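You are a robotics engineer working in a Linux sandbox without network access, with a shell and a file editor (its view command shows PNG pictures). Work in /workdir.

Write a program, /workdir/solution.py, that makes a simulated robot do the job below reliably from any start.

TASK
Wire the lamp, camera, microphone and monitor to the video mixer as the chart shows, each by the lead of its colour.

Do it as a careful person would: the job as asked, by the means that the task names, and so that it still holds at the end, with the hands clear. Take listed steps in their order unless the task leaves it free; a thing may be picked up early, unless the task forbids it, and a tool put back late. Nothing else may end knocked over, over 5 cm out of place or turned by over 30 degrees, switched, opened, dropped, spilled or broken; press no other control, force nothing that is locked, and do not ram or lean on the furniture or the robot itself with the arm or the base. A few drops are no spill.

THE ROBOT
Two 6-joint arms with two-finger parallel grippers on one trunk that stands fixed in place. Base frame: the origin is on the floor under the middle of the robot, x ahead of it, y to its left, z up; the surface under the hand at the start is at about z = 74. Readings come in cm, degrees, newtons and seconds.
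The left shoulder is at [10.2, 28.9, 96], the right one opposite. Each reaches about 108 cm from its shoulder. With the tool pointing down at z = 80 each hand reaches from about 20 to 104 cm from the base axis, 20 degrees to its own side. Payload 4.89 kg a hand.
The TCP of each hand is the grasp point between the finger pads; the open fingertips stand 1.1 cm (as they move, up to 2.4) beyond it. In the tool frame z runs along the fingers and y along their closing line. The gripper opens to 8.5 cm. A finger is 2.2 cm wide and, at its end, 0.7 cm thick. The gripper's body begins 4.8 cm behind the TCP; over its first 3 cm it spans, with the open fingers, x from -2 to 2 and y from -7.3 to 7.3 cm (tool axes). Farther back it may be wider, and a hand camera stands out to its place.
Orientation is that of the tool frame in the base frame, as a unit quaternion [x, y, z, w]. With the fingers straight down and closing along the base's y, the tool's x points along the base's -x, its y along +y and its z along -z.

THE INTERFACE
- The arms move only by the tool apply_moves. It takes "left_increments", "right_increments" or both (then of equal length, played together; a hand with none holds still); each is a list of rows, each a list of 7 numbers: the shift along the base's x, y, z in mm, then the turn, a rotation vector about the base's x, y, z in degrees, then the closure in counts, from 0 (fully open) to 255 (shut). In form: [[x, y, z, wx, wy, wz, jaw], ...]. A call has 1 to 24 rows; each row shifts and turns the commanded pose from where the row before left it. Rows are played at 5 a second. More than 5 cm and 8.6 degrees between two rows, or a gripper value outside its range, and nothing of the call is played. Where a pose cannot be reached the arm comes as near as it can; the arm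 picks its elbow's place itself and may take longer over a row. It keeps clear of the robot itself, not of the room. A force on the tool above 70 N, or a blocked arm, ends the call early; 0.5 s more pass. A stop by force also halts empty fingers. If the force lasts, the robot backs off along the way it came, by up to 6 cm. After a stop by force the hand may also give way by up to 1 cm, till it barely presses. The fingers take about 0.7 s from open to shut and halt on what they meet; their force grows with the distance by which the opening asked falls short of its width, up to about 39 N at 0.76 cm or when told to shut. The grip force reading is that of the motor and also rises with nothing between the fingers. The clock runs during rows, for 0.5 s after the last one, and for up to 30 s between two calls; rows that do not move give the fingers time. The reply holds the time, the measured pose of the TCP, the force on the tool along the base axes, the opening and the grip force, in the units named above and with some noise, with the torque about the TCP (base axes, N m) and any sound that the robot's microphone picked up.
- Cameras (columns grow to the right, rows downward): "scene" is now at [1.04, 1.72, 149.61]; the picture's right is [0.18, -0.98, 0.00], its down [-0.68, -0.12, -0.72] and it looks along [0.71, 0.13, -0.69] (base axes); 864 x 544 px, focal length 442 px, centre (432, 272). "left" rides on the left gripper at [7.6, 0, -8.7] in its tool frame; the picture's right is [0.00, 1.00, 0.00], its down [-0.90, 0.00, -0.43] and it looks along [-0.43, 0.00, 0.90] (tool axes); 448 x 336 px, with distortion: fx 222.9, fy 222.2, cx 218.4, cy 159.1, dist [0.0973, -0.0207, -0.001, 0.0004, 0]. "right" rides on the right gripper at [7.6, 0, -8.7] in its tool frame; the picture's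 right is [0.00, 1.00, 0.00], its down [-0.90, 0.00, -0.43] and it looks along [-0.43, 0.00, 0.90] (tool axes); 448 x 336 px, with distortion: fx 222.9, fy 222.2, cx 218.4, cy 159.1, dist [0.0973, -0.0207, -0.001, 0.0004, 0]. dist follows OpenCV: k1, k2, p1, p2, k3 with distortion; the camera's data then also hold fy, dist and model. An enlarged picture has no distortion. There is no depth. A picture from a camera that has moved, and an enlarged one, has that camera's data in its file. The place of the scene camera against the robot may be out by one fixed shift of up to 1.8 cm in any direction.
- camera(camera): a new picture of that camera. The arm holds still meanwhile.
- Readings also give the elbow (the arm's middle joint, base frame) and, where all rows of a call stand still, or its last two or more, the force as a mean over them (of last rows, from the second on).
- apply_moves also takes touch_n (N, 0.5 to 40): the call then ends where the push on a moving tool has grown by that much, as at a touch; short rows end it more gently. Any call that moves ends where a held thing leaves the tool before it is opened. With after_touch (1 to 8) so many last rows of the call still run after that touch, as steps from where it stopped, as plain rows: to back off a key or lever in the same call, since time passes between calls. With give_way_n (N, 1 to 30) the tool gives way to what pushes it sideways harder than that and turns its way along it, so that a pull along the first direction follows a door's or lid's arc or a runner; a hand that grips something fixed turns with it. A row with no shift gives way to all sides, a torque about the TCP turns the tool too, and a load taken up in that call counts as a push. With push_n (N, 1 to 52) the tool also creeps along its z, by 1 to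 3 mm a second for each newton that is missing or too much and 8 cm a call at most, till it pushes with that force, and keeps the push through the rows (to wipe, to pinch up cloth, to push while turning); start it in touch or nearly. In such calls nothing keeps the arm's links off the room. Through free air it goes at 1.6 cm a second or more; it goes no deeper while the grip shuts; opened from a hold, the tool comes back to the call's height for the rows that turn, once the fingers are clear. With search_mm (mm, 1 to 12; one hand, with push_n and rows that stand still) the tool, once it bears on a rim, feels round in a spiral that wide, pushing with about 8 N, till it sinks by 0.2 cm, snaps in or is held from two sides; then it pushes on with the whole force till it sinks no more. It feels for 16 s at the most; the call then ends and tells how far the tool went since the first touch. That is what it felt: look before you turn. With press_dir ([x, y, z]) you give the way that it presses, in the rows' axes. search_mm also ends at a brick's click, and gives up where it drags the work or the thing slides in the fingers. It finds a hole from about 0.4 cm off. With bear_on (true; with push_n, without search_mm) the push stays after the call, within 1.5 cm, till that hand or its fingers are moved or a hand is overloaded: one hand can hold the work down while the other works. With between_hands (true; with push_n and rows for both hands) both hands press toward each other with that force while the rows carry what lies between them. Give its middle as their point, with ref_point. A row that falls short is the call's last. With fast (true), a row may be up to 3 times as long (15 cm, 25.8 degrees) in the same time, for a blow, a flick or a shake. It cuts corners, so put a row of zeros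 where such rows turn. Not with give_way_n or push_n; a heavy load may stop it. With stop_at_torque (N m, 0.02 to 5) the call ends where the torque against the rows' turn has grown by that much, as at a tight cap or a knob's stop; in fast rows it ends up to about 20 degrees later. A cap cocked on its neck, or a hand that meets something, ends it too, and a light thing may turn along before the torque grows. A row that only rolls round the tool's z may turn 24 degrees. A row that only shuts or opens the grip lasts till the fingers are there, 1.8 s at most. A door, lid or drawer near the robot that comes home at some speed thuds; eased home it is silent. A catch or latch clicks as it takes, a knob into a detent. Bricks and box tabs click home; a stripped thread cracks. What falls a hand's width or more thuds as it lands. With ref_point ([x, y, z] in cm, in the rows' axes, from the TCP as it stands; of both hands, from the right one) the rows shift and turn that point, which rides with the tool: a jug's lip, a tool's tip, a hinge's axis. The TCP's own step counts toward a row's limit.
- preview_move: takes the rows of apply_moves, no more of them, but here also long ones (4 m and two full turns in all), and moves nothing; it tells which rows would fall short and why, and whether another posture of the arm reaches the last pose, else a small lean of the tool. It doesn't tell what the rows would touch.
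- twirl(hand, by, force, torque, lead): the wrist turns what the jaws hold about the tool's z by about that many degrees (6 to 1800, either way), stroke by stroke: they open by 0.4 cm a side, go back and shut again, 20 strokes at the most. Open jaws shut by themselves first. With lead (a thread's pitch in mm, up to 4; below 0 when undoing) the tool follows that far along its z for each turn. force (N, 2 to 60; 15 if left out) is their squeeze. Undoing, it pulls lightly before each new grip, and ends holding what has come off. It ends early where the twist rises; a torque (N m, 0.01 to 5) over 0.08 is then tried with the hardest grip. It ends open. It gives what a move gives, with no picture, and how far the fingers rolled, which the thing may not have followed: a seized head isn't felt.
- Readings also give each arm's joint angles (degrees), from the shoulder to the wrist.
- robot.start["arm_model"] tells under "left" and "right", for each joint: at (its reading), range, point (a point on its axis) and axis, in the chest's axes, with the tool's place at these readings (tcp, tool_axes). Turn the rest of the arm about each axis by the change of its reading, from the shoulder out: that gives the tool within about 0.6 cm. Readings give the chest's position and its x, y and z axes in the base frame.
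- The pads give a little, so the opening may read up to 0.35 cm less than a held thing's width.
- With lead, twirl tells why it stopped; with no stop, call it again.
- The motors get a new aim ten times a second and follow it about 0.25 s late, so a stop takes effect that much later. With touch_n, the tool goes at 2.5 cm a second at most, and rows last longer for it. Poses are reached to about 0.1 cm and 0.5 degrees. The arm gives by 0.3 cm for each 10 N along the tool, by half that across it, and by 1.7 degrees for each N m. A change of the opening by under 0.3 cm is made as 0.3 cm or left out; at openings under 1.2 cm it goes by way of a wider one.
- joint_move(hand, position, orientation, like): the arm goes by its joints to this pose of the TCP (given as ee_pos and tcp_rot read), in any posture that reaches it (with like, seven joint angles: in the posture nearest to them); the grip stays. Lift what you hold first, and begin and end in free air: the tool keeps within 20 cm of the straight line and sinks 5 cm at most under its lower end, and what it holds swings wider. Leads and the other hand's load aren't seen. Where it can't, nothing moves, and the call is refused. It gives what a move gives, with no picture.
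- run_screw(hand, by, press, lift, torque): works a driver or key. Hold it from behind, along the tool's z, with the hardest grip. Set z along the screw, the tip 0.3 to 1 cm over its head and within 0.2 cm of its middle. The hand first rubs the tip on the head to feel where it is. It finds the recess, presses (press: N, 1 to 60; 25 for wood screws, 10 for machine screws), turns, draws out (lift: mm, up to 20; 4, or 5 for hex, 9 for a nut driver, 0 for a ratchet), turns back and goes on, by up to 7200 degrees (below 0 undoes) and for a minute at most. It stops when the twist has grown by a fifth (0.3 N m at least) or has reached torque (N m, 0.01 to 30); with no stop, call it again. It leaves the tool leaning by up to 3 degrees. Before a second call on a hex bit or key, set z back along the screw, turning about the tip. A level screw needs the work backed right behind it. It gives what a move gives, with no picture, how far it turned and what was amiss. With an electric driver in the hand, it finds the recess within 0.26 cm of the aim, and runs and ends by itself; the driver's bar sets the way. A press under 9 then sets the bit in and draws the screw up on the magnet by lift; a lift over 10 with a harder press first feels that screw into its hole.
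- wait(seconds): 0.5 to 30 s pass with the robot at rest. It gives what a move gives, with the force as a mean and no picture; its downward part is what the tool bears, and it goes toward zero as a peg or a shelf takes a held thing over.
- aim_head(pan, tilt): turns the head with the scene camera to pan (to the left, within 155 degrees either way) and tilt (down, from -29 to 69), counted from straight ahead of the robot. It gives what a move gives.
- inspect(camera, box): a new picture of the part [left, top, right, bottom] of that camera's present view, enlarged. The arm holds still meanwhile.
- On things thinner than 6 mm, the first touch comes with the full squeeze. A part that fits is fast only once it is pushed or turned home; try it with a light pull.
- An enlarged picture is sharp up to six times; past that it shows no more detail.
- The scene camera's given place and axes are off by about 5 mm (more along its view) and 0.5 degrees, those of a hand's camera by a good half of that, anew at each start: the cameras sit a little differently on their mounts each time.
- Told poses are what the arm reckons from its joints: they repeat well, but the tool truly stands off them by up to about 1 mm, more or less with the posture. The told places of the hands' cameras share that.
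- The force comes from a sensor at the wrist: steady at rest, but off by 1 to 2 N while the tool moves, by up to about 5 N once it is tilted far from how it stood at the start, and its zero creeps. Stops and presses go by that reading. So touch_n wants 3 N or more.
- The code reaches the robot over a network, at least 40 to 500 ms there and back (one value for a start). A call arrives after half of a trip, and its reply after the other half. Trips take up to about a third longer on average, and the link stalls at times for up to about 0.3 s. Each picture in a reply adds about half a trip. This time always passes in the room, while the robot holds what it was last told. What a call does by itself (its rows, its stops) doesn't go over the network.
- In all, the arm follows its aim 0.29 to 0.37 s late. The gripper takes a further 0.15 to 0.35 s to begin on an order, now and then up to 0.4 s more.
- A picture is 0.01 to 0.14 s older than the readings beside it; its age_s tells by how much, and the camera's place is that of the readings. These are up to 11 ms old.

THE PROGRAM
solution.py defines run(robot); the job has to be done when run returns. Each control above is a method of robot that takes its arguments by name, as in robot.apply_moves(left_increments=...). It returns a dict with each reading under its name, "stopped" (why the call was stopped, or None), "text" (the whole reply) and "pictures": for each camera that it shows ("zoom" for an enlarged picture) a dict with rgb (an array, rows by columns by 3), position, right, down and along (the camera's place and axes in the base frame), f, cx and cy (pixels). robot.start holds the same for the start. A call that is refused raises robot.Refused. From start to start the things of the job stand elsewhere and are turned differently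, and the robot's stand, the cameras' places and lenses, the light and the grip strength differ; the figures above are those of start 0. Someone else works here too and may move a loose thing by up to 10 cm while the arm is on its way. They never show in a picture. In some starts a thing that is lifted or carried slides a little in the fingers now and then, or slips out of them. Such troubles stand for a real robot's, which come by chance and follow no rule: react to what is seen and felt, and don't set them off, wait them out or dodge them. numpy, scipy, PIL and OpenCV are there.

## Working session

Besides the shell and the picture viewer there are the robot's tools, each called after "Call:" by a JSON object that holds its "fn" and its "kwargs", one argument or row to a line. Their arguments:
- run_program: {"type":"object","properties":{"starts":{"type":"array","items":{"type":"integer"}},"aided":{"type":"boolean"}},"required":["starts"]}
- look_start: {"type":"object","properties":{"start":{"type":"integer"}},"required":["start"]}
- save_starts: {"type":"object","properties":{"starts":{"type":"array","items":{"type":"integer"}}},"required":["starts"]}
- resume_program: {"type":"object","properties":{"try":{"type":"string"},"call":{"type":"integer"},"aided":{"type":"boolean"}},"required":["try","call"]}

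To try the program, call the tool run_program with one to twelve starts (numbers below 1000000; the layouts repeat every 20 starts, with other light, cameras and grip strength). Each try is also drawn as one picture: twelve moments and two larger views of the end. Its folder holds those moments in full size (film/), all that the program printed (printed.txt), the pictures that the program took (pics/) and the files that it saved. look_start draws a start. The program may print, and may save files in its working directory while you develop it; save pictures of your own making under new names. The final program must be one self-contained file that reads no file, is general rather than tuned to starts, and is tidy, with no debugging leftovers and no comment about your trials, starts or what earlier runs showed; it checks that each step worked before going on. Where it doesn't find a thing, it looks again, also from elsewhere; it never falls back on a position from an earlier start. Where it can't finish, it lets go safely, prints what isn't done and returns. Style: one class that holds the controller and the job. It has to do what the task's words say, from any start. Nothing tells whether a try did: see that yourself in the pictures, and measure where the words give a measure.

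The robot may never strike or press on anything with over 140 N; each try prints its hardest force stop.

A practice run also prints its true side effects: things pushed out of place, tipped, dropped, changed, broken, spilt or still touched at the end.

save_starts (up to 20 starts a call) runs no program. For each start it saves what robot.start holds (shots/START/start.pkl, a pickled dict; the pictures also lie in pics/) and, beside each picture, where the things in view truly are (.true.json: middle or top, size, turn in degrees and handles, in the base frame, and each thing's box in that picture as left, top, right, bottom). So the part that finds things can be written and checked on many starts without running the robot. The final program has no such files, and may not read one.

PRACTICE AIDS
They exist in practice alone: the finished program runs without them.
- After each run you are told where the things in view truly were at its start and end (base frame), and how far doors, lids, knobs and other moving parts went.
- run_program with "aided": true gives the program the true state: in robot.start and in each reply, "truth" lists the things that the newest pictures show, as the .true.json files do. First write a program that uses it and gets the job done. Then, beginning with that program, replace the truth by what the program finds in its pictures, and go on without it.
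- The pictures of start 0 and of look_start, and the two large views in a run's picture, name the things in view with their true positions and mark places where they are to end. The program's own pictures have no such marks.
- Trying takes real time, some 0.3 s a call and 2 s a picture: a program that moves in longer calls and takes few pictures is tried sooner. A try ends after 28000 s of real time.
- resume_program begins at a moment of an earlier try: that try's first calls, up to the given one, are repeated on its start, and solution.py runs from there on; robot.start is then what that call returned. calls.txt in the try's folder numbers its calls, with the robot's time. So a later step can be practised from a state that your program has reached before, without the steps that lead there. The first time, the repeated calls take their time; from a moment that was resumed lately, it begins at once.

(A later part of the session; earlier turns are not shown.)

Call:
{"fn": "resume_program", "kwargs": {
  "try": "046_start447",
  "call": 306
}}

```text
start 447: the program ran to its end; ended at 681 s after 69 calls; force stops 0; side effects: none; picture: runs/056_start447/film.png
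truly, at the start (base frame, cm): red lead middle [72.8, 25.1, 74.4]; red plug middle [67.6, 36.1, 74.6], turned -119.0 degrees; red plug middle [60.3, 24.2, 74.6], turned -120.0 degrees; blue lead middle [74.4, 22.4, 74.3]; blue plug middle [64.6, 30.3, 74.6], turned -96.0 degrees; blue plug middle [63.8, 16.3, 74.6], turned -95.0 degrees; yellow lead middle [78.5, -7.9, 74.3]; yellow plug middle [68.3, -15.2, 74.6], turned -89.0 degrees; yellow plug middle [67.9, -1.2, 74.6], turned -89.0 degrees; green lead middle [64.9, -31.4, 74.3]; green plug middle [54.9, -38.7, 74.6], turned -88.0 degrees; green plug middle [54.5, -24.7, 74.6], turned -88.0 degrees; field monitor middle [81.5, -29.0, 83.0], turned -90.0 degrees; desk microphone middle [81.5, -17.1, 84.0], turned -90.0 degrees; video mixer middle [82.5, 0.5, 76.5], turned -90.0 degrees
truly, at the end (base frame, cm): red lead middle [68.9, 19.4, 74.9]; red plug middle [76.5, 30.8, 77.0], turned 106.0 degrees; red plug middle [59.4, 24.4, 74.6], turned -159.0 degrees; blue lead middle [63.4, 24.9, 74.3]; blue plug middle [58.0, 41.7, 74.6], turned -151.0 degrees; blue plug middle [62.5, 12.8, 74.6], turned 61.0 degrees; yellow lead middle [67.1, -4.7, 74.8]; yellow plug middle [74.7, -17.0, 77.0], turned 90.0 degrees; yellow plug middle [53.0, -1.0, 74.6], turned -63.0 degrees; green lead middle [64.0, -27.9, 74.4]; green plug middle [58.1, -36.1, 74.6], turned -43.0 degrees; green plug middle [72.2, -29.6, 74.6], turned 87.0 degrees
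truly, parts that move: brown carton right bottom flap turns from 90 (shut) to 0 (open) degrees: -0 at the start, -0 to -0 on the way, -0 at the end
Not plugged in: LAMP lead at the mixer, CAMERA lead at the device, CAMERA lead at the mixer, MIC lead at the mixer, MONITOR lead at the device, MONITOR lead at the mixer
```

```bash
cd /workdir && grep -h "STEP\|try\|miss\|snap" runs/056_*/log.txt
```

```text
283 t573 try 0 0 0
286 t577 miss 0.30:4 0.38:11 0.38:16 [-16.4 -0.9 2] [0 0.01 -0.26]
288 t580 try 0 0 -7
289 t582 miss 0.08:14 [-13.7 0 2.5] [0 0 0]
291 t585 try 0 0 7
293 t588 miss 0.35:5 0.37:13 [-12.7 -0.6 1.3] [-0 -0.02 -0.13]
295 t591 try 0 0 -14
296 t593 miss 0.08:12 [-11.5 0.6 1] [0 0 0]
298 t596 try 0 -2 0
300 t598 miss 0.33:5 0.36:11 [-11.2 0 3.3] [-0 -0.01 -0.13]
302 t601 try 0 -2 -7
304 t604 miss 0.31:7 0.34:12 [-11.6 -1.9 4.1] [-0 -0.03 -0.13]
306 t607 try 0 -2 7
308 t610 miss 0.31:5 0.33:9 [-9.5 -0.9 3.1] [-0 -0 -0.11]
310 t613 try 0 -2 -14
312 t616 miss 0.28:6 0.30:12 [-12.5 -1.8 5.3] [0 0.01 -0.13]
314 t619 try 0 2 0
315 t621 miss 0.12:11 [-11.2 0 1.1] [0 0 0]
317 t624 try 1.60 0 0
318 t625 miss 0.20:11 [-11.5 -3.5 1.5] [0 0 0]
320 t628 try -1.60 0 0
322 t631 miss 0.36:5 0.40:9 [-8.8 0.8 0.9] [0 0.01 -0.13]
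324 t634 try -1.60 0 -7
326 t637 miss 0.31:5 0.38:12 [-11.7 0.9 1.5] [0 0.03 -0.13]
328 t640 try -1.60 0 7
330 t643 miss 0.33:5 0.38:12 [-11.7 -0.3 3.3] [0 0.01 -0.1]
332 t646 try -1.60 0 -14
334 t649 miss 0.31:6 0.34:11 [-11.4 1.5 3.8] [0 0.04 -0.13]
336 t652 try 0 4 0
337 t654 miss 0.19:13 [-12.9 -1.6 3] [0 0 0]
339 t657 try 0 -4 0
340 t658 miss 0.16:8 [-8.3 -1.2 1.7] [0 0 0]
342 t662 try 0 6 0
343 t663 miss 0.14:13 [-12.6 -2.7 2.9] [0 0 0]
345 t667 try 0 -6 0
346 t668 miss 0.13:12 [-12.2 -1.9 3] [0 0 0]
```

```bash
cd /workdir && ls && wc -l src/*.py && cat src/g_act.py
```

```text
an.py
build.py
cache
cl.py
dev.py
e1.py
e2.py
e3.py
ed.py
ins.py
last.sh
lg.sh
lib.py
mktruth.py
mock.py
mont.py
my
pics
plan.py
pz.py
runs
sh.py
shots
solution.py
src
src_031
src_038
src_044
src_046
st.py
start0
t1.py
t10.py
t11.py
t12.py
t2.py
t20.py
t21.pkl
t21.py
t22.py
t23.py
t24.py
t3.py
t30.py
t31.py
t32.py
t33.py
t34.py
t35.py
t36.py
t37.py
t38.py
t39.py
t4.py
t40.py
t41.py
t42.py
t43.py
t44.py
t45.py
t46.py
t47.py
t48.py
t49.py
t5.py
t50.py
t51.py
t51.txt
t6.py
t7.py
t8.py
t9.py
truth.pkl
x1.py
x2.py
x3.py
x_pull.py
x_push.py
x_tug.py
xlib.py
   62 src/a_geometry.py
  183 src/b_plates.py
  122 src/c_solids.py
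   50 src/d_kit.py
  134 src/e_arm.py
   34 src/e_cable.py
  539 src/f_job.py
  666 src/g_act.py
 1790 total

    # ------------------------------------------------------------ taking up and putting down plugs

    def grip_gap(self, grip, plug):
        if self.stranded(plug):
            return -np.inf
        pose = grip_pose(grip, plug, self.table)
        return self.clearance(grip.hand, [pose, shifted(pose, 5 * UP)], 2 + grip_play(grip), enough=0)

    def hemmed_in(self, word, grip, plug):
        """Whether a finger would come down on another loose plug."""
        half = (self.things[word].plug.width + grip_play(grip)) / 2 + 0.35
        tips = np.array(list(product((-0.75, 0, 0.75), (-half, half), [0], [0.35])))
        tips[:, :3] = plug[:3] + tips[:, :3] @ about_z(plug[3] + grip.skew).T
        return any(box_gap(tips, other, self.things[name].plug.boxes) < 0.1
                   for name, lead in self.leads.items() for other in lead.plugs if length(other[:3] - plug[:3]) > 0.5)

    def measure_plug(self, word, plug, grip):
        """From beside and above a plug, which its cable may prop up: its pose, how well that fits, and any clutter."""
        hand, kind, colour = grip.hand, self.things[word].plug, self.colours[word]
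        above = shifted(grip_pose(grip, plug, self.table), 5 * UP)
        opening = max(5, kind.width + grip_play(grip))
        beside = max((shifted(above, about_z(plug[3]) @ offset) for offset in product((0, 4, -4), (6, -6), [1])),
                     key=lambda pose: min(2.0, self.clearance(hand, [pose], opening)))
        while self.clearance(hand, [above], opening) < 0.3 and above[2] < beside[2] + 4:
            above = shifted(above, UP)
        views = []
        for pose in (beside, above):
            self.travel(hand, pose, opening, (0, 14) if views else (14, 20, 26))
            views.append(self.look(hand, plug[:3], 10))
        flat, _ = fit_plug(views[1:], [colour], kind, plug, (0.3, 0.3, 0, 8, 0), (10, 4, 1.5))
        propped, score = fit_plug(views, [colour], kind, flat, (0.2, 0.2, 0.3, 5, 8), (10, 4, 1.5))
        seen = flat if abs(propped[4]) < 2.5 and propped[2] - flat[2] < 0.25 else propped
        flank = np.array(list(product(np.arange(-1.2, 1.3, 0.2), kind.width / 2 + np.arange(0.2, 0.9, 0.15), [0])))
        flanks = project(views[1], seen[:3] + np.array([flank, -flank]) @ plug_axes(seen).T)
        clutter = np.mean(sample(colour_map(views[1].rgb, *COLOURS), flanks) > 0.5, axis=1).max()
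        self.note('pick', word, grip, flat - plug, 'propped', propped - flat, clutter, score)  #DEV
        return seen, score, clutter

    def take(self, word, plug, grip, strict=False):
        """Shuts the fingers on a plug, and returns how it lay."""
        hand, colour, width = grip.hand, self.colours[word], self.things[word].plug.width
        self.attempts.append((word, plug[:2]))
        seen, score, clutter = self.measure_plug(word, plug, grip)
        if strict and score < 0.3 - 0.02 * self.setbacks[word]:
            raise RuntimeError(f"the {colour} plug does not show clearly")
        if clutter > 0.07:
            if strict and self.setbacks[word] < 5:
                raise RuntimeError(f"a cable lies against the {colour} plug")
            grip = grip._replace(floor=OVER_CABLES)
        if score < 0.2:
            seen = plug
        if self.grip_gap(grip, seen) < 0:
            raise RuntimeError(f"no room for the fingers at the {colour} plug")
        pose = grip_pose(grip, seen, self.table)
        self.travel(hand, shifted(pose, 2.5 * UP), width + grip_play(grip), (0, 14, 20))
        self.held[hand] = hold = Record(word=word, taken_at=pose, place=(seen[:3] - pose[:3]) @ tool_axes(pose),
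                                        axes=tool_axes(pose).T @ plug_axes(seen))
        if not self.move(hand, pose, pace=0.5, rest=1, touch_n=12):
            if strict or self.aim[hand][2] > pose[2] + 0.3:
                raise RuntimeError(f"something is under the fingers at the {colour} plug")
            self.move(hand, shifted(self.aim[hand], 0.15 * UP))
        for opening in (width + 0.3, width - 0.2, 0):
            hold.width = self.set_jaw(hand, opening)
        if hold.width < 0.3:
            raise RuntimeError(f"the fingers missed the {colour} plug")
        return seen.copy()

    def pick(self, word, plug, grip):
        """Grips a plug squarely and notes how it sits in the hand."""
        hand, kind, colour = grip.hand, self.things[word].plug, self.colours[word]
        seen = self.take(word, plug, grip, strict=True)
        hold = self.held[hand]
        if abs(hold.width - kind.width) > (0.08 if kind is FLAT else 0.2) * (1 + self.setbacks[word]):
            raise RuntimeError(f"the fingers closed to {hold.width} cm on the {colour} plug")
        view = self.look(hand, seen[:3], 7)
        position, axes = view.tool
        seen[:3] -= axes[:, 1] * ((seen[:3] - position) @ axes[:, 1])
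        seen[3] = bearing(axes[:, 1]) + (90 if grip.toward_tip else -90)
        lying, score = fit_plug([view], [colour], kind, seen, [[*0.1 * heading(seen[3]), 0, 0]], (5, 2))
        hold.place, hold.axes = (lying[:3] - position) @ axes, axes.T @ plug_axes(lying)
        hold.seen = self.fit_held(hold, view, np.zeros(5))[0]
        self.note('held', hold.width, lying - seen, score, hold.place, self.force(hand))  #DEV

    def fit_held(self, hold, view, start):
        """How a held plug appears to lie, in the frame that it had when it was gripped."""
        view = reframed(reframed(view, *view.tool), hold.place, hold.axes)
        across = unit(np.cross(view.position, (0, 1, 0)))
        return fit_plug([view], [self.colours[hold.word]], self.things[hold.word].plug, start,
                        [[*0.2 * across, 0, 0]], (12, 5, 2))

    def held_plug(self, hand):
        """The middle and the direction of the held plug in the tool frame, allowing for any slide."""
        hold, pose = self.held[hand], self.aim[hand]
        if abs(self.reading[hand + "_grip_width"] - hold.width) > 0.15:
            raise RuntimeError("the plug has slipped out of the fingers")
        view = self.look(hand, pose[:3] + tool_axes(pose) @ hold.place, 7)
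        seen, score = self.fit_held(hold, view, hold.seen)
        slide = seen - hold.seen
        self.note('slide', slide, score)  #DEV
        if length(slide) > 0.5 or score < 0.1:
            raise RuntimeError("the plug has slid in the fingers")
        return hold.place + hold.axes @ slide[:3], hold.axes[:, 0]

    def carry(self, hand, goal, height):
        """Lifts the held plug and takes it to goal."""
        start = shifted(self.aim[hand], UP * max(0, self.table + height - self.aim[hand][2]))
        if arm_balls(hand, start, 2) is None:
            start = shifted(self.aim[hand], 3 * UP)
        way = self.route(hand, start, goal, 2, (height, 12, 16))
        if way is None:
            raise RuntimeError(f"no clear way for the {hand} hand with the plug")
        self.move(hand, start, *way, pace=2.0, rest=1)

    def put_down(self, hand, pose):
        """Lowers the held plug to the table at pose and lets it go."""
        self.move(hand, shifted(pose, UP), pace=1.5)
        self.move(hand, shifted(pose, 0.05 * UP), pace=0.3, touch_n=6)
        self.leave_lying(hand)

    def let_go(self, hand, retreat):
        self.set_jaw(hand, np.clip(self.reading[hand + "_grip_width"] + 1.2, 2.4, FULL_OPENING))
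        self.held[hand] = None
        self.move(hand, shifted(self.aim[hand], retreat), pace=1.0)

    def leave_lying(self, hand):
        """Lets go and rises, opening wider on the way so that no plug stays wedged between the fingers."""
        self.let_go(hand, 1.5 * UP)
        above = shifted(self.aim[hand], 3.5 * UP)
        if self.clearance(hand, [self.aim[hand], above], 5) > 0.3:
            self.set_jaw(hand, 5)
        self.move(hand, above, pace=1.0)
        self.shake_off(hand)

    def shake_off(self, hand):
        """Looks whether a cable clings to an open finger, and shakes it off."""
        pose, axes = self.aim[hand], tool_axes(self.aim[hand])
        half = self.reading[hand + "_grip_width"] / 2
        pads = np.array(list(product(np.linspace(-0.6, 1, 5), (-half, half), np.linspace(-1, 1.8, 15) - half ** 2 / 14)))
        for _ in range(3):
            view = self.look(hand, pose[:3], 8)
            tint = sample(colour_map(view.rgb, *COLOURS), project(reframed(view, *view.tool), pads))
            self.note('fingers', np.sum(tint > 0.5))  #DEV
            if np.sum(tint > 0.5) < 3:
                return
            self.move(hand, *[shifted(pose, -7 * axes[:, 2]), pose] * 3, pace=8, rest=1, fast=True)

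    # ------------------------------------------------------------ plugging in

    def mouth_pose(self, word, in_mixer, grip, middle, direction):
        """The hand's pose that has a plug, given in the tool frame, with its tip at the socket's mouth."""
        yaw = self.poses["MIXER" if in_mixer else word][3]
        lean = wrap(-90 * in_mixer - np.degrees(np.arctan2(-direction[2], -direction[0])))
        pose = np.array([*self.socket(word, in_mixer)[0], yaw, lean, 0])
        if grip.roll:
            pose = rolled(pose, grip.roll)
        return shifted(pose, -tool_axes(pose) @ (middle + direction * (BODY_LENGTH / 2 + self.things[word].plug.tip)))

    def plugging_grips(self, word, in_mixer, plug):
        """For each hand, the best grip with which a plug can be both taken up and put into its socket."""
        place, inward = self.socket(word, in_mixer)
        leans = (34, 40, 28) if in_mixer else (20, 12, 30, 4, 38)
        rolls = (0,) if in_mixer or self.things[word].plug is FLAT else (0, 15, -15, 28, -28)
        for hand in self.hands_for((place + plug[:3]) / 2):
            if self.hemmed_in(word, Grip(hand, in_mixer, 0), plug):
                return
            fitting = [lean for lean in leans if self.grip_gap(Grip(hand, in_mixer, lean), plug) > 0.7]
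            for need, roll, lean in product((0.3, 0, -0.7), rolls, fitting):
                grip = Grip(hand, in_mixer, lean, roll=roll)
                pose = grip_pose(grip, plug, self.table)
                axes = tool_axes(pose)
                mouth = self.mouth_pose(word, in_mixer, grip, (plug[:3] - pose[:3]) @ axes, heading(plug[3]) @ axes)
                if self.clearance(hand, [shifted(mouth, -2 * inward), shifted(mouth, inward)], 2) > need:
                    yield grip
                    break

    def find_socket(self, hand, word, in_mixer):
        """From the hand that holds the plug before it: by how much a socket is seen off its expected place."""
        name = "MIXER" if in_mixer else word
        pose = np.append(self.socket(word, in_mixer)[0], self.poses[name][3])
        view = self.look(hand, pose[:3], 7)
        for mark in (socket_mark(self.things[word].plug), port_label(word, 0) if in_mixer else self.marks[word][0]):
            likeness, place = match_marks(view, self.things[name], (mark,), pose, 0.04, 1.0)
            ray, shift = unit(place - view.position), place - pose[:3]
            self.note('socket', word, in_mixer, shift, likeness)  #DEV
            if likeness > 0.45:
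                return shift - ray * (shift @ ray)
        return None

    def push_in(self, hand, mouth, place, inward, tip):
        """Pushes the plug from mouth till it snaps home: elsewhere if it meets the rim, tilted if it jams further in.

        The tilts make up for a plug that has pivoted in the fingers, mostly the way its cable's weight turns it.
        """
        across, depths = tool_axes(mouth)[:, 1], []
        for a, b in ((0, 0), (0, -2), (0, 2), (1.6, 0), (-1.6, 0), (0, 4), (0, -4), (0, 6), (0, -6)):
            sense = np.sign(b) or (1 if inward[2] else -1)
            for tilt in (0, 7, -7, 14):
                start = shifted(tilted(mouth, place, sense * (tilt + 2 * max(0, abs(b) - 2))),
                                0.1 * (a * across + b * np.cross(inward, across)))
                if depths and self.clearance(hand, [start], 2) < -0.5:
                    continue
                self.move(hand, shifted(start, -0.4 * inward), pace=0.8, rest=2)
                self.note('try', a, b, sense * tilt)  #DEV
                if self.push(hand, start, inward, tip):
                    return True
                depths.append((self.measured(hand)[0] - start[:3]) @ inward)
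                self.move(hand, shifted(start, -0.4 * inward), pace=0.8, rest=1)
                if depths[-1] > tip + 0.2:
                    return False
                if not tilt and depths[-1] < min(0.1 * len(depths), *depths) + 0.13:
                    break
        return False

    def push(self, hand, start, inward, tip):
        """One push, giving way sideways but bearing down so that the thing stays put; True at the snap."""
        free, depths, aside, self.sounds = self.force(hand), [-0.4], np.zeros(3), []
        trace = []  #DEV
        for depth in np.arange(0.5, tip + 2.0, 0.22):
            self.move(hand, shifted(start, depth * inward + aside), pace=0.3, pressing=True)
            felt = self.force(hand) - free
            push, sunk = -felt @ inward, (self.measured(hand)[0] - start[:3]) @ inward
            depths.append(sunk)
            trace.append(f'{sunk:.2f}:{push:.0f}')  #DEV
            if any("snap" in sound for sound in self.sounds):
                self.note('snap', *trace, felt, aside)  #DEV
                if inward[2] and np.diff(depths)[-2:].max() < 0.22:
                    return False
                self.move(hand, shifted(self.aim[hand], -inward * max(0, push - 2) / STIFFNESS), pressing=True)
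                return True
            on_rim = sunk < 0.2 or (sunk < 0.45 and sunk - depths[-2] < 0.07)
            sliding = sunk > tip + (0.35 if push > 13 else 1.0)
            if push > (8 if on_rim else 26) or sliding:
                break
            if not on_rim:
                sideways = felt - np.clip(push, 3, 9) * UP
                aside += np.clip((sideways - inward * (sideways @ inward)) / (60, 60, 36), -0.13, 0.13)
        self.note('miss', *trace, felt, aside)  #DEV
        return False

    def unloaded_force(self, hand, lean):
        """What the wrist's sensor reads with the empty hand leaning toward the mixer."""
        mixer = self.poses["MIXER"]
< truncated lines 334-502 >
...start, goal, lift=DRAG_LIFT):
        way = [shifted(start, self.DRAG_LIFT * UP), shifted(goal, lift * UP), goal]
        return abs(start[3] - goal[3]) < 200 and self.clearance(hand, way, 2, 0.1) > 0.1

    def pull(self, hand, goal):
        """Takes a held lead toward goal bit by bit; False if it gets taut or begins to drag something along."""
        self.move(hand, rest=3)
        free, strains = self.force(hand), [0.0]
        for pose in stepped([self.aim[hand], goal], 0.7, 7):
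            self.move(hand, pose, pace=0.4)
            strains.append(length(self.force(hand) - free))
            if strains[-1] > 7 or min(strains[-2:]) > 3.8:
                self.note('strains', np.array(strains).round(1))  #DEV
                return False
        self.note('strain', max(strains))  #DEV
        return True

    def lower(self, hand, height, topple=False):
        """Puts what the hand holds down where it is, aslant if it is to topple."""
        rest = shifted(self.aim[hand], UP * (height - self.aim[hand][2]))
        aslant = [shifted(rolled(rest, angle), 0.8 * UP) for angle in self.dice.permutation((50, -50)) if topple]
        self.put_down(hand, next((pose for pose in aslant if self.clearance(hand, [rest, pose], 3) > 0.3), rest))

    def shift(self, word, plug, grip, goal):
        """Drags a plug elsewhere, as far as it follows lightly; a flat one on its edge is laid on its face."""
        hand = grip.hand
        self.shifts[word] += 1
        self.take(word, plug, grip)
        self.move(hand, shifted(self.aim[hand], self.DRAG_LIFT * UP), pace=1.0)
        self.move(hand, shifted(goal, self.DRAG_LIFT * UP), pace=1.5, touch_n=4.5)
        self.lower(hand, goal[2], topple=self.held[hand].width < self.things[word].plug.width - 0.3)

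    def edge_distance(self, place):
        """How far a place is from the table's edge, or from other things than those to be wired."""
        return self.cell_value(self.room, place) + max(0, 10 + self.depth_behind_fronts(place))

    def stranded(self, plug):
        """Whether a plug lies at the table's edge or hangs over it."""
        return self.edge_distance(plug) < 1.5

    def cable_holds(self, word):
        """Places, with the cable's bearing there, where a lead's cable runs straight and by itself."""
        lead = self.leads[word]
        own, every = (self.places(*np.nonzero(seen > 0.5)) for seen in (lead.map, np.maximum(lead.map, lead.others)))
        for place in own[self.cell_value(self.room, own) > 2.5][::25]:
            near = every[length(every - place) < 2.4]
            if len(near) > 60:
                spreads, ways = np.linalg.eigh(np.cov(near.T))
                if spreads[0] < 0.33 ** 2 and spreads[1] > 1.2 ** 2:
                    yield np.array([*near.mean(axis=0), self.table + 0.3, (bearing(ways[:, 1]) + 90) % 180 - 90, 0])

    def outermost_end(self, word):
        """A lead's loose plug that is nearest to the table's edge; for one that does not show, such a bit of cable."""
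        lead, sockets = self.leads[word], self.filled_sockets(word)
        ends = [plug[:3] for plug in lead.plugs]
        if len(ends) + len(sockets) < 2:
            bits = np.insert(self.places(*np.nonzero(lead.map > 0.5))[::10], 2, self.table, axis=1)
            ends += [bit for bit in bits if all(length(bit - socket) > 8 for socket in sockets)]
        return min(ends, key=self.edge_distance, default=None)

    def overhang(self, word):
        """How much of a lead's length does not show on the table."""
        shown = np.uint8((self.leads[word].map > 0.4) & (self.room > 0))
        rims, _ = cv2.findContours(shown, cv2.RETR_LIST, cv2.CHAIN_APPROX_TC89_KCOS)
        return max(0, LEAD_LENGTH + BODY_LENGTH - sum(cv2.arcLength(rim, True) for rim in rims) * self.GRID_CELL / 2)

    def plan_tugs(self, word, only_stranded=False):
        """The best way, if any, to fetch a stranded, hidden or hemmed in plug by its cable, with its cost."""
        end, options = self.outermost_end(word), []
        if self.tugs[word] >= 7 or end is None or (only_stranded and not self.stranded(end)):
            return []
        hanging = 0 if self.edge_distance(end) else self.overhang(word)
        for hold, distance, turn in product(self.cable_holds(word), (6, 9, 12, 15, 18), range(-75, 76, 25)):
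            slack = length(hold[:3] - end) + hanging
            spot = shifted(hold, distance * heading(bearing(hold[:3] - end) + turn))
            inland = (spot[:3] - end) @ unit(hold[:3] - end)
            trailing = spot[:3] - (slack + 2) * unit(spot[:3] - end)
            gain = inland - slack if hanging else self.cell_value(self.room, trailing)
            lift = np.sqrt(np.clip(((slack + 8) ** 2 - inland ** 2) * bool(hanging), self.DRAG_LIFT ** 2, 17 ** 2))
            if self.cell_value(self.room, spot) > 3 and self.within_span(word, spot, min(slack, 18)):
                cost = (0.2 * slack + 0.05 * distance + 0.01 * abs(turn) + 0.1 * self.littered(word, hold, spot)
                        + 2 * self.attempts_at(word, hold) - min(gain, 6))
                options.append((cost + 0.3 * self.whim(word), hold, spot, lift))
        for cost, hold, spot, lift in sorted(options, key=lambda option: option[0]):
            for hand, lean in product(self.hands_for(hold), (0, 20, -20)):
                grip = Grip(hand, False, lean, 0.1)
                start, goal = (grip_pose(grip, place, self.table) for place in (hold, spot))
                if self.grip_gap(grip, hold) > 0.5 and self.can_drag(hand, start, goal, lift):
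                    return [(cost + 30, partial(self.tug, word, hand, start, goal, lift))]
        return []

    def tug(self, word, hand, start, goal, lift):
        """Draws a plug in by its cable, rising by lift so that a hanging one comes right up onto the table."""
        self.tugs[word] += 1
        self.attempts.append((word, start[:2]))
        self.travel(hand, shifted(start, 4 * UP), 2.8)
        self.held[hand] = Record(word=word, taken_at=start, place=np.zeros(3), axes=np.eye(3))
        self.move(hand, start, pace=0.5, rest=1, touch_n=12)
        if self.set_jaw(hand, 0) < 0.1:
            raise RuntimeError(f"the fingers missed the {self.colours[word]} cable")
        self.note('cable', self.reading[hand + "_grip_width"])  #DEV
        self.move(hand, shifted(self.aim[hand], self.DRAG_LIFT * UP), pace=1.0)
        self.pull(hand, shifted(goal, lift * UP))
        self.lower(hand, goal[2])
        self.shifts[word] = 0

    # ------------------------------------------------------------ freeing a pinned lead

    def tipping_poses(self, name, turn, lean):
        """The hand's way to rock a thing back: clear of it, about to touch, pressing, and at the stroke's end."""
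        axes = about_z(self.poses[name][3])
        place, press, stroke = self.things[name].tipping @ axes.T
        pose = np.array([*(self.poses[name][:3] + place), self.poses[name][3] + turn, lean, 0])
        pose = shifted(pose, -fingertip(pose, press))
        return [shifted(pose, shift) for shift in (-3 * unit(press), -0.6 * unit(press), press, press + stroke)]

    def plan_freeings(self, word, skews):
        """The ways for one hand to pull a lead out while the other rocks what stands on it, with their costs."""
        lead = self.leads[word]
        for end, plug in zip(lead.ends, lead.plugs):
            names = sorted(lead.pinned_by, key=lambda name: abs(self.poses[name][1] - plug[1])
                           - self.things[name].boxes[0, 1, 1])
            for grip in self.dragging_grips(word, end, (-20, -35, -48, 0, 30), skews):
                pose = grip_pose(grip, plug, self.table)
                goal = grip_pose(grip, np.array([plug[0] - 18, *plug[1:3], 180, 0]), self.table)
                if abs(goal[3] - pose[3]) > 150 or self.clearance(grip.hand, [pose, goal], 2) < 0.5:
                    continue
                balls = arm_balls(grip.hand, pose, 2)[0]
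                merits, stances = zip(*(self.tipping_stance(OTHER[grip.hand], name, balls) for name in names))
                if all(stances):
                    cost = (2 * end.crowded + (not grip.toward_tip) + 0.02 * abs(grip.lean + 20)
                            - min(merits) - 0.05 * self.depth_behind_fronts(plug) + 0.4 * self.littered(word, pose, goal))
                    yield cost + self.whim(word), partial(self.free, word, plug, grip, stances)

    def tipping_stance(self, hand, name, others):
        """The best way to hold the hand that rocks a thing, clear of the other arm's balls, and its merit."""
        best = -np.inf, None
        for turn, lean in product((0, -20, 20, -40, 40, -60, 60), (20, 8, 32) if name == "MIXER" else (20, 5, 35, 50, 65)):
            poses = self.tipping_poses(name, turn, lean)
            if arm_balls(hand, poses[-1], 0) is not None and self.clearance(hand, poses[:2], 0) > 0.2:
                gap = ball_gap(arm_balls(hand, poses[0], 0)[0], others) - 2.5
                merit = min(gap, 3.0) - 0.02 * abs(turn) - 0.02 * abs(lean - 20)
                if gap > 0 and merit > best[0]:
                    best = merit, (name, turn, lean)
        return best

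    def free(self, word, plug, grip, stances):
        """Draws a lead out from under the things on it, rocking each back in turn."""
        hand, helper = grip.hand, OTHER[grip.hand]
        self.freeings[word] += 1
        for name, *_ in stances:
            self.sight(helper, name)
        self.park(helper)
        self.take(word, plug, grip)
        lift = self.DRAG_LIFT if self.littered(word, shifted(plug, (-2, 0, 0)), shifted(plug, (-22, 0, 0))) else 0.4
        self.move(hand, shifted(self.aim[hand], lift * UP), pace=1.0)
        for count, (name, *stance) in enumerate(stances):
            clear, near, pressing, tipped = self.tipping_poses(name, *stance)
            self.travel(helper, clear, 0, (14, 20, 26, 34))
            self.move(helper, near, pace=1.0)
            self.move(helper, pressing, pace=0.3, pressing=True)
            self.note('pressing', name, self.force(helper))  #DEV
            self.move(helper, tipped, pace=0.3, pressing=True)
            self.note('tipped', name, self.force(helper))  #DEV
            self.look('scene', self.poses[name][:3], 50)  #DEV
            spot = np.array([plug[0] - 16 - 8 * count + 4 * (len(stances) - 1), *plug[1:3], 180, 0])
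            try:
                came = self.pull(hand, shifted(grip_pose(grip, spot, self.table), lift * UP))
                self.note('pulled', came, self.force(hand), self.aim[hand])  #DEV
                self.look('scene', self.poses[name][:3], 50)  #DEV
                self.move(hand, shifted(self.aim[hand], (0.5 if came else 2, 0, 0)))
            finally:
                self.move(helper, pressing, near, pace=0.3)
                self.move(helper, clear)
        back = next(b for b in range(13) if b == 12 or self.edge_distance(self.aim[hand][:3] + (b, 0, 0)) > 6)
        self.put_down(hand, shifted(self.aim[hand], (back, 0, -lift)))

    # ------------------------------------------------------------ the whole job

    def next_step(self):
        """Loosened, stranded and pinned plugs come first; then the devices, the mixer's far leads and its near ones."""
        for (word, in_mixer), seat in self.home.items():
            if seat.gap > 0.2 and seat.presses < 2:
                return partial(self.press_home, word, in_mixer)
        words = sorted((word for word in self.colours if self.setbacks[word] < self.PATIENCE),
                       key=lambda word: abs(self.ports[word]))
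        pinned = [word for word in words if self.leads[word].pinned_by and self.freeings[word] < 4]
        loose = [word for word in words if word not in pinned]
        stages = [[(partial(self.plan_tugs, only_stranded=True), word) for word in words]]
        stages += [[(partial(self.plan_freeings, skews=skews), word) for word in pinned]
                   for skews in ((0,), (35, -35), (65, -65, 90))]
        for in_mixer, group in ((False, loose), (False, pinned), (True, words[2:]), (True, words[:2])):
            if due := [word for word in group if (word, in_mixer) not in self.home]:
                plans = [partial(plan, in_mixer=in_mixer) for plan in (self.plan_connections, self.plan_shifts)]
                stages.append([*product((*plans, self.plan_tugs), due),
                               *((self.plan_shifts, word) for word in loose if due != [word])])
        for stage in stages:
            options = [(cost + 0.05 * abs(self.ports[word]), action) for plan, word in stage for cost, action in plan(word)]
            self.note('options', *[f'{a.func.__name__[0]}{a.args[0][:3]}:{c:.1f}' for c, a in options])  #DEV
            if options:
                return min(options, key=lambda option: option[0])[1]
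        return None

    def recover(self):
        """Lays whatever a hand holds back on the table."""
        for hand, hold in self.held.items():
            if hold is None:
                continue
            with suppress(RuntimeError):
                if self.reading[hand + "_grip_width"] > 0.3 and length(self.aim[hand][:3] - hold.taken_at[:3]) > 2.6:
                    self.carry(hand, shifted(hold.taken_at, 3 * UP), self.aim[hand][2] - self.table)
                    self.put_down(hand, hold.taken_at)
            for _ in range(3):
                with suppress(RuntimeError):
                    if self.held[hand]:
                        self.move(hand, shifted(self.aim[hand], 0.3 * UP))
                        self.leave_lying(hand)

    def work(self):
        for _ in range(self.MOST_STEPS):
            word = None
            try:
                if not self.oriented:
                    self.get_bearings()
                if self.checkpoint(): return  #DEV
                self.survey()
                action = self.next_step()
                if action is None:
                    return
                self.note('STEP', action.func.__name__, *action.args)  #DEV
                word = action.args[0]
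                action()
            except RuntimeError as trouble:
                print(f"Setback with the {word} lead: {trouble}" if word else f"Setback: {trouble}")
                self.note('TROUBLE', trouble)  #DEV
                self.setbacks[word] += 1
                self.recover()
                if self.setbacks[None] > 3:
                    return

    def run(self):
        try:
            self.work()
        except self.robot.Refused as refusal:
            print(f"Stopped: {refusal}")
            self.recover()
        with suppress(RuntimeError):
            self.park()
        missing = [f"{device.word} lead at the {'mixer' if in_mixer else 'device'}"
                   for device in DEVICES for in_mixer in (False, True) if (device.word, in_mixer) not in self.home]
        print("Not plugged in: " + ", ".join(missing) if missing else "All four leads are plugged in.")


def run(robot):
    Wiring(robot).run()
```

```bash
cd /workdir && sed -n 225,410p src/g_act.py
```

```text
            if any("snap" in sound for sound in self.sounds):
                self.note('snap', *trace, felt, aside)  #DEV
                if inward[2] and np.diff(depths)[-2:].max() < 0.22:
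                    return False
                self.move(hand, shifted(self.aim[hand], -inward * max(0, push - 2) / STIFFNESS), pressing=True)
                return True
            on_rim = sunk < 0.2 or (sunk < 0.45 and sunk - depths[-2] < 0.07)
            sliding = sunk > tip + (0.35 if push > 13 else 1.0)
            if push > (8 if on_rim else 26) or sliding:
                break
            if not on_rim:
                sideways = felt - np.clip(push, 3, 9) * UP
                aside += np.clip((sideways - inward * (sideways @ inward)) / (60, 60, 36), -0.13, 0.13)
        self.note('miss', *trace, felt, aside)  #DEV
        return False

    def unloaded_force(self, hand, lean):
        """What the wrist's sensor reads with the empty hand leaning toward the mixer."""
        mixer = self.poses["MIXER"]
        self.travel(hand, np.array([*(mixer[:3] + (-10, 0, 13)), mixer[3], lean, 0]))
        self.move(hand, rest=3)
        return self.force(hand)

    def connect(self, word, in_mixer, plug, grip):
        """Takes a loose plug to its socket in the device or the mixer."""
        hand, self.shifts[word] = grip.hand, 0
        self.sight(hand, "MIXER" if in_mixer else word)
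        unloaded = self.unloaded_force(hand, 90 - grip.lean) if in_mixer else None
        self.pick(word, plug, grip)
        hold, (place, inward) = self.held[hand], self.socket(word, in_mixer)
        mouth = self.mouth_pose(word, in_mixer, grip, hold.place, hold.axes[:, 0])
        before = shifted(mouth, -2.2 * inward)
        self.carry(hand, before, 10.5 if in_mixer else 7.5)
        mouth = self.mouth_pose(word, in_mixer, grip, *self.held_plug(hand))
        for aside in (0, 1.5, -1.5):
            self.move(hand, shifted(before, aside * tool_axes(before)[:, 1] - 0.5 * abs(aside) * inward), pace=1.0)
            if (offset := self.find_socket(hand, word, in_mixer)) is not None:
                break
        else:
            raise RuntimeError("the socket is not where it was seen")
        self.move(hand, before, pace=1.0, rest=3)
        if in_mixer: self.note('tension', length(self.force(hand) - unloaded))  #DEV
        if in_mixer and length(self.force(hand) - unloaded) > 2.8 + self.setbacks[word]:
            raise RuntimeError("the cable has caught on something")
        if not self.push_in(hand, shifted(mouth, offset), place + offset, inward, self.things[word].plug.tip):
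            self.move(hand, before, pace=1.0)
            raise RuntimeError("the plug did not go in")
        self.home[word, in_mixer] = Record(grip=grip, hold=hold, gap=0.0, presses=0)
        self.let_go(hand, -5 * tool_axes(mouth)[:, 2])

    def press_home(self, word, in_mixer):
        """Grips a plug that stands proud of its socket and pushes it in again."""
        seat, kind = self.home[word, in_mixer], self.things[word].plug
        hand = seat.grip.hand
        seat.presses += 1
        self.sight(hand, "MIXER" if in_mixer else word)
        inward = self.socket(word, in_mixer)[1]
        mouth = self.mouth_pose(word, in_mixer, seat.grip, seat.hold.place, seat.hold.axes[:, 0])
        pose, away = shifted(mouth, (kind.tip - seat.gap) * inward), -tool_axes(mouth)[:, 2]
        self.travel(hand, shifted(pose, 5 * away), kind.width + 1.2)
        try:
            if self.move(hand, pose, pace=0.5, rest=1, touch_n=4) and self.set_jaw(hand, 0) > kind.width - 0.3:
                free = self.force(hand)
                for depth in np.arange(0.3, seat.gap + (1.3 if in_mixer else 0.7), 0.2):
                    self.move(hand, shifted(pose, depth * inward), pace=0.3, pressing=True)
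                    self.note('press', depth, self.force(hand) - free, (self.measured(hand)[0] - pose[:3]) @ inward)  #DEV
                    if (free - self.force(hand)) @ inward > (18 if in_mixer else 15):
                        break
                self.move(hand, shifted(self.aim[hand], -0.35 * inward), pressing=True)
        finally:
            self.let_go(hand, 5 * away)

    def overlap(self, word, cable):
        """How much a lead that lies so is in the way of the other leads and their plugs."""
        spaces = [length(cable - plug[:2]).min()
                  for other, lead in self.leads.items() if other != word for plug in lead.plugs]
        crossing = self.cell_value(self.leads[word].clear, cable) < 1.5
        return 0.25 * crossing.sum() + 2 * ramp(np.array(spaces), 4.5, 1.5).sum() + 2.5 * self.hooks(word, cable)

    def lane(self, word):
        """Points under the plug in a device's socket, and under its cable till that reaches the table."""
        place, inward = self.socket(word, False)
        return (place - np.outer(range(8), inward))[:, :2]

    def hooks(self, word, cable):
        """How surely a lead that lies so runs under another device's plug, by a way too long for it."""
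        own, port, risk = self.lane(word)[4], self.socket(word, True)[0][:2], 0
        for other in self.leads.keys() - {word}:
            lane = self.lane(other)
            way = length(lane[2] - own) + np.hypot(length(port - lane[2]), 10)
            risk += (ramp(length(cable[:, None] - lane).min(), 2, 0.8) * np.interp(way, (27, 35), (0.2, 1))
                     * (1 if (other, False) in self.home else 0.6))
        return risk

    def disorder(self, word, cable, loose_ends):
        """How much trouble is in store if a lead lies so, with its loose plugs at the given points of the cable."""
        cost = self.overlap(word, cable)
        for place in cable[loose_ends]:
            space = min(self.cell_value(self.leads[word].clear, place), length(cable[8:-8] - place).min())
            cost += (2 * ramp(space, 4.5, 1.5) + 4 * ramp(self.edge_distance(place), 8, 2)
                     + ramp(self.depth_behind_fronts(place), -13, -7))
        return cost

    def connection_cost(self, word, in_mixer, end, cable):
        """The cost of taking a loose end to its socket, with the lead lying as cable. Slack makes loops."""
        place, inward = self.socket(word, in_mixer)
        tail, spread = place - 6 * inward, length(cable[-1] - place[:2])
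        cost = snag(end, tail) + 0.03 * length(cable[0] - place[:2])
        if in_mixer:
            return cost + 7 * self.hooks(word, cable)
        return (cost + self.disorder(word, drawn(cable[4:], tail), [-1]) + np.interp(spread, (5, 15, 25), (5, 0.5, 0))
                + 3 * ramp(spread, 24, 14) * ramp(self.edge_distance(cable[-1]), 13, 6)
                + 2.5 * ramp(self.cell_value(self.leads[word].clear, self.lane(word)).min(), 1.5, 0.5))

    def plan_connections(self, word, in_mixer):
        """The ways to plug in one end of a lead as it lies, with their costs."""
        for end in self.leads[word].ends:
            cost = self.connection_cost(word, in_mixer, end, end.cable) + 5 * end.crowded + end.attempts * (3 + 2 * end.attempts)
            for rank, grip in enumerate(self.plugging_grips(word, in_mixer, end.plug)):
                loops = grip_pose(grip, end.plug, self.table)[3] * (end.cable[-1, 1] - end.plug[1]) > 0
                yield (cost + 0.5 * rank + 2 * self.glare[grip.hand] + 0.6 * loops + self.whim(word),
                       partial(self.connect, word, in_mixer, end.plug, grip))

    def whim(self, word):
        """A random cost that grows with a lead's setbacks, so that a failed choice is not made for ever."""
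        return self.dice.uniform(0, self.setbacks[word])

    # ------------------------------------------------------------ laying a plug ready

    def dragging_grips(self, word, end, leans, skews):
        """The grips with which a plug can be pulled over the table."""
        crowded = end.crowded or end.attempts
        for skew, toward_tip, lean, hand in product(skews, (True, False), leans, self.hands_for(end.plug)):
            grip = Grip(hand, toward_tip, lean, OVER_CABLES if crowded or abs(skew) > 45 else 0.2, skew)
            if not self.hemmed_in(word, grip, end.plug) and self.grip_gap(grip, end.plug) > (0.15 if skew else 0.5):
                yield grip

    def within_span(self, word, place, spare=0.0):
        """Whether a place is near enough to where a lead is plugged in."""
        return all(length(place[:3] - socket) < self.LEAD_SPAN - spare for socket in self.filled_sockets(word))

    def littered(self, word, start, goal):
        """For what length other leads lie in the way of something dragged from start to goal."""
        line = np.linspace(start[:3], goal[:3], 20)
        return np.mean(self.cell_value(self.leads[word].clear, line) < 2) * length(goal[:3] - start[:3])

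    def resting_spots(self, word, end):
        """Where a loose end could be dragged to: the plug's pose, how the lead would lie, and the drag's cost."""
        for distance, direction in product((5, 8, 11, 14, 18, 23), range(80, 281, 20)):
            spot = np.array([*(end.plug[:3] + distance * heading(direction)), direction, 0])
            if self.cell_value(self.room, spot) > 4 and self.within_span(word, spot):
                cost = (0.03 * distance + abs(direction - 180) / 150 + abs(wrap(direction - end.plug[3])) / 150
                        + 0.1 * self.littered(word, end.plug, spot) + snag(end, spot) + 0.3 * self.whim(word))
                yield spot, drawn(end.cable, spot), cost

    def plan_shifts(self, word, in_mixer=None):
        """The best way, if any, to drag a plug so that its lead can be plugged in, or just lies tidier."""
        ends, options = self.leads[word].ends, []
        loose = [0, -1][:len(ends)]
        for end, other in zip(ends, ends[::-1]) if self.shifts[word] < 6 else ():
            grips = list(self.dragging_grips(word, end, (0, -20, 20, -35, 35), (0, 35, -35, 65, -65, 90)))
            if not grips:
                continue
            if end.attempts > 1:
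                self.dice.shuffle(grips)
            effort = (1 + 1.5 * self.shifts[word] + 1.5 * end.crowded + end.attempts ** 2 / 2
                      + abs(grips[0].skew) / 25 + self.whim(word))
            present = self.disorder(word, end.cable, loose)
            other_ready = in_mixer is False and other is not end and any(self.plugging_grips(word, False, other.plug))
            for spot, cable, cost in self.resting_spots(word, end):
                cost, disorder = cost + effort, self.disorder(word, cable, loose)
                if in_mixer is not None:
                    cost += 0.4 * disorder
                    options.append((cost + self.connection_cost(word, in_mixer, end, cable), end, grips, spot, True))
                elif self.overlap(word, cable) < self.overlap(word, end.cable) - 0.7:
                    options.append((cost + 4.5 + 1.5 * (disorder - present), end, grips, spot, False))
                if other_ready and length(cable[-1] - other.plug[:2]) < 2:
                    cost += 5 * other.crowded + self.connection_cost(word, False, other, cable[::-1])
                    options.append((cost, end, grips, spot, False))
        for cost, end, grips, spot, for_socket in sorted(options, key=lambda option: option[0]):
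            if not for_socket or any(self.plugging_grips(word, in_mixer, shifted(spot, (1.5, 0, 0)))):
                for grip in grips[:8]:
                    start, goal = (grip_pose(grip, plug, self.table) for plug in (end.plug, spot))
                    if self.can_drag(grip.hand, start, goal):
                        return [(cost, partial(self.shift, word, end.plug, grip, goal))]
        return []
```

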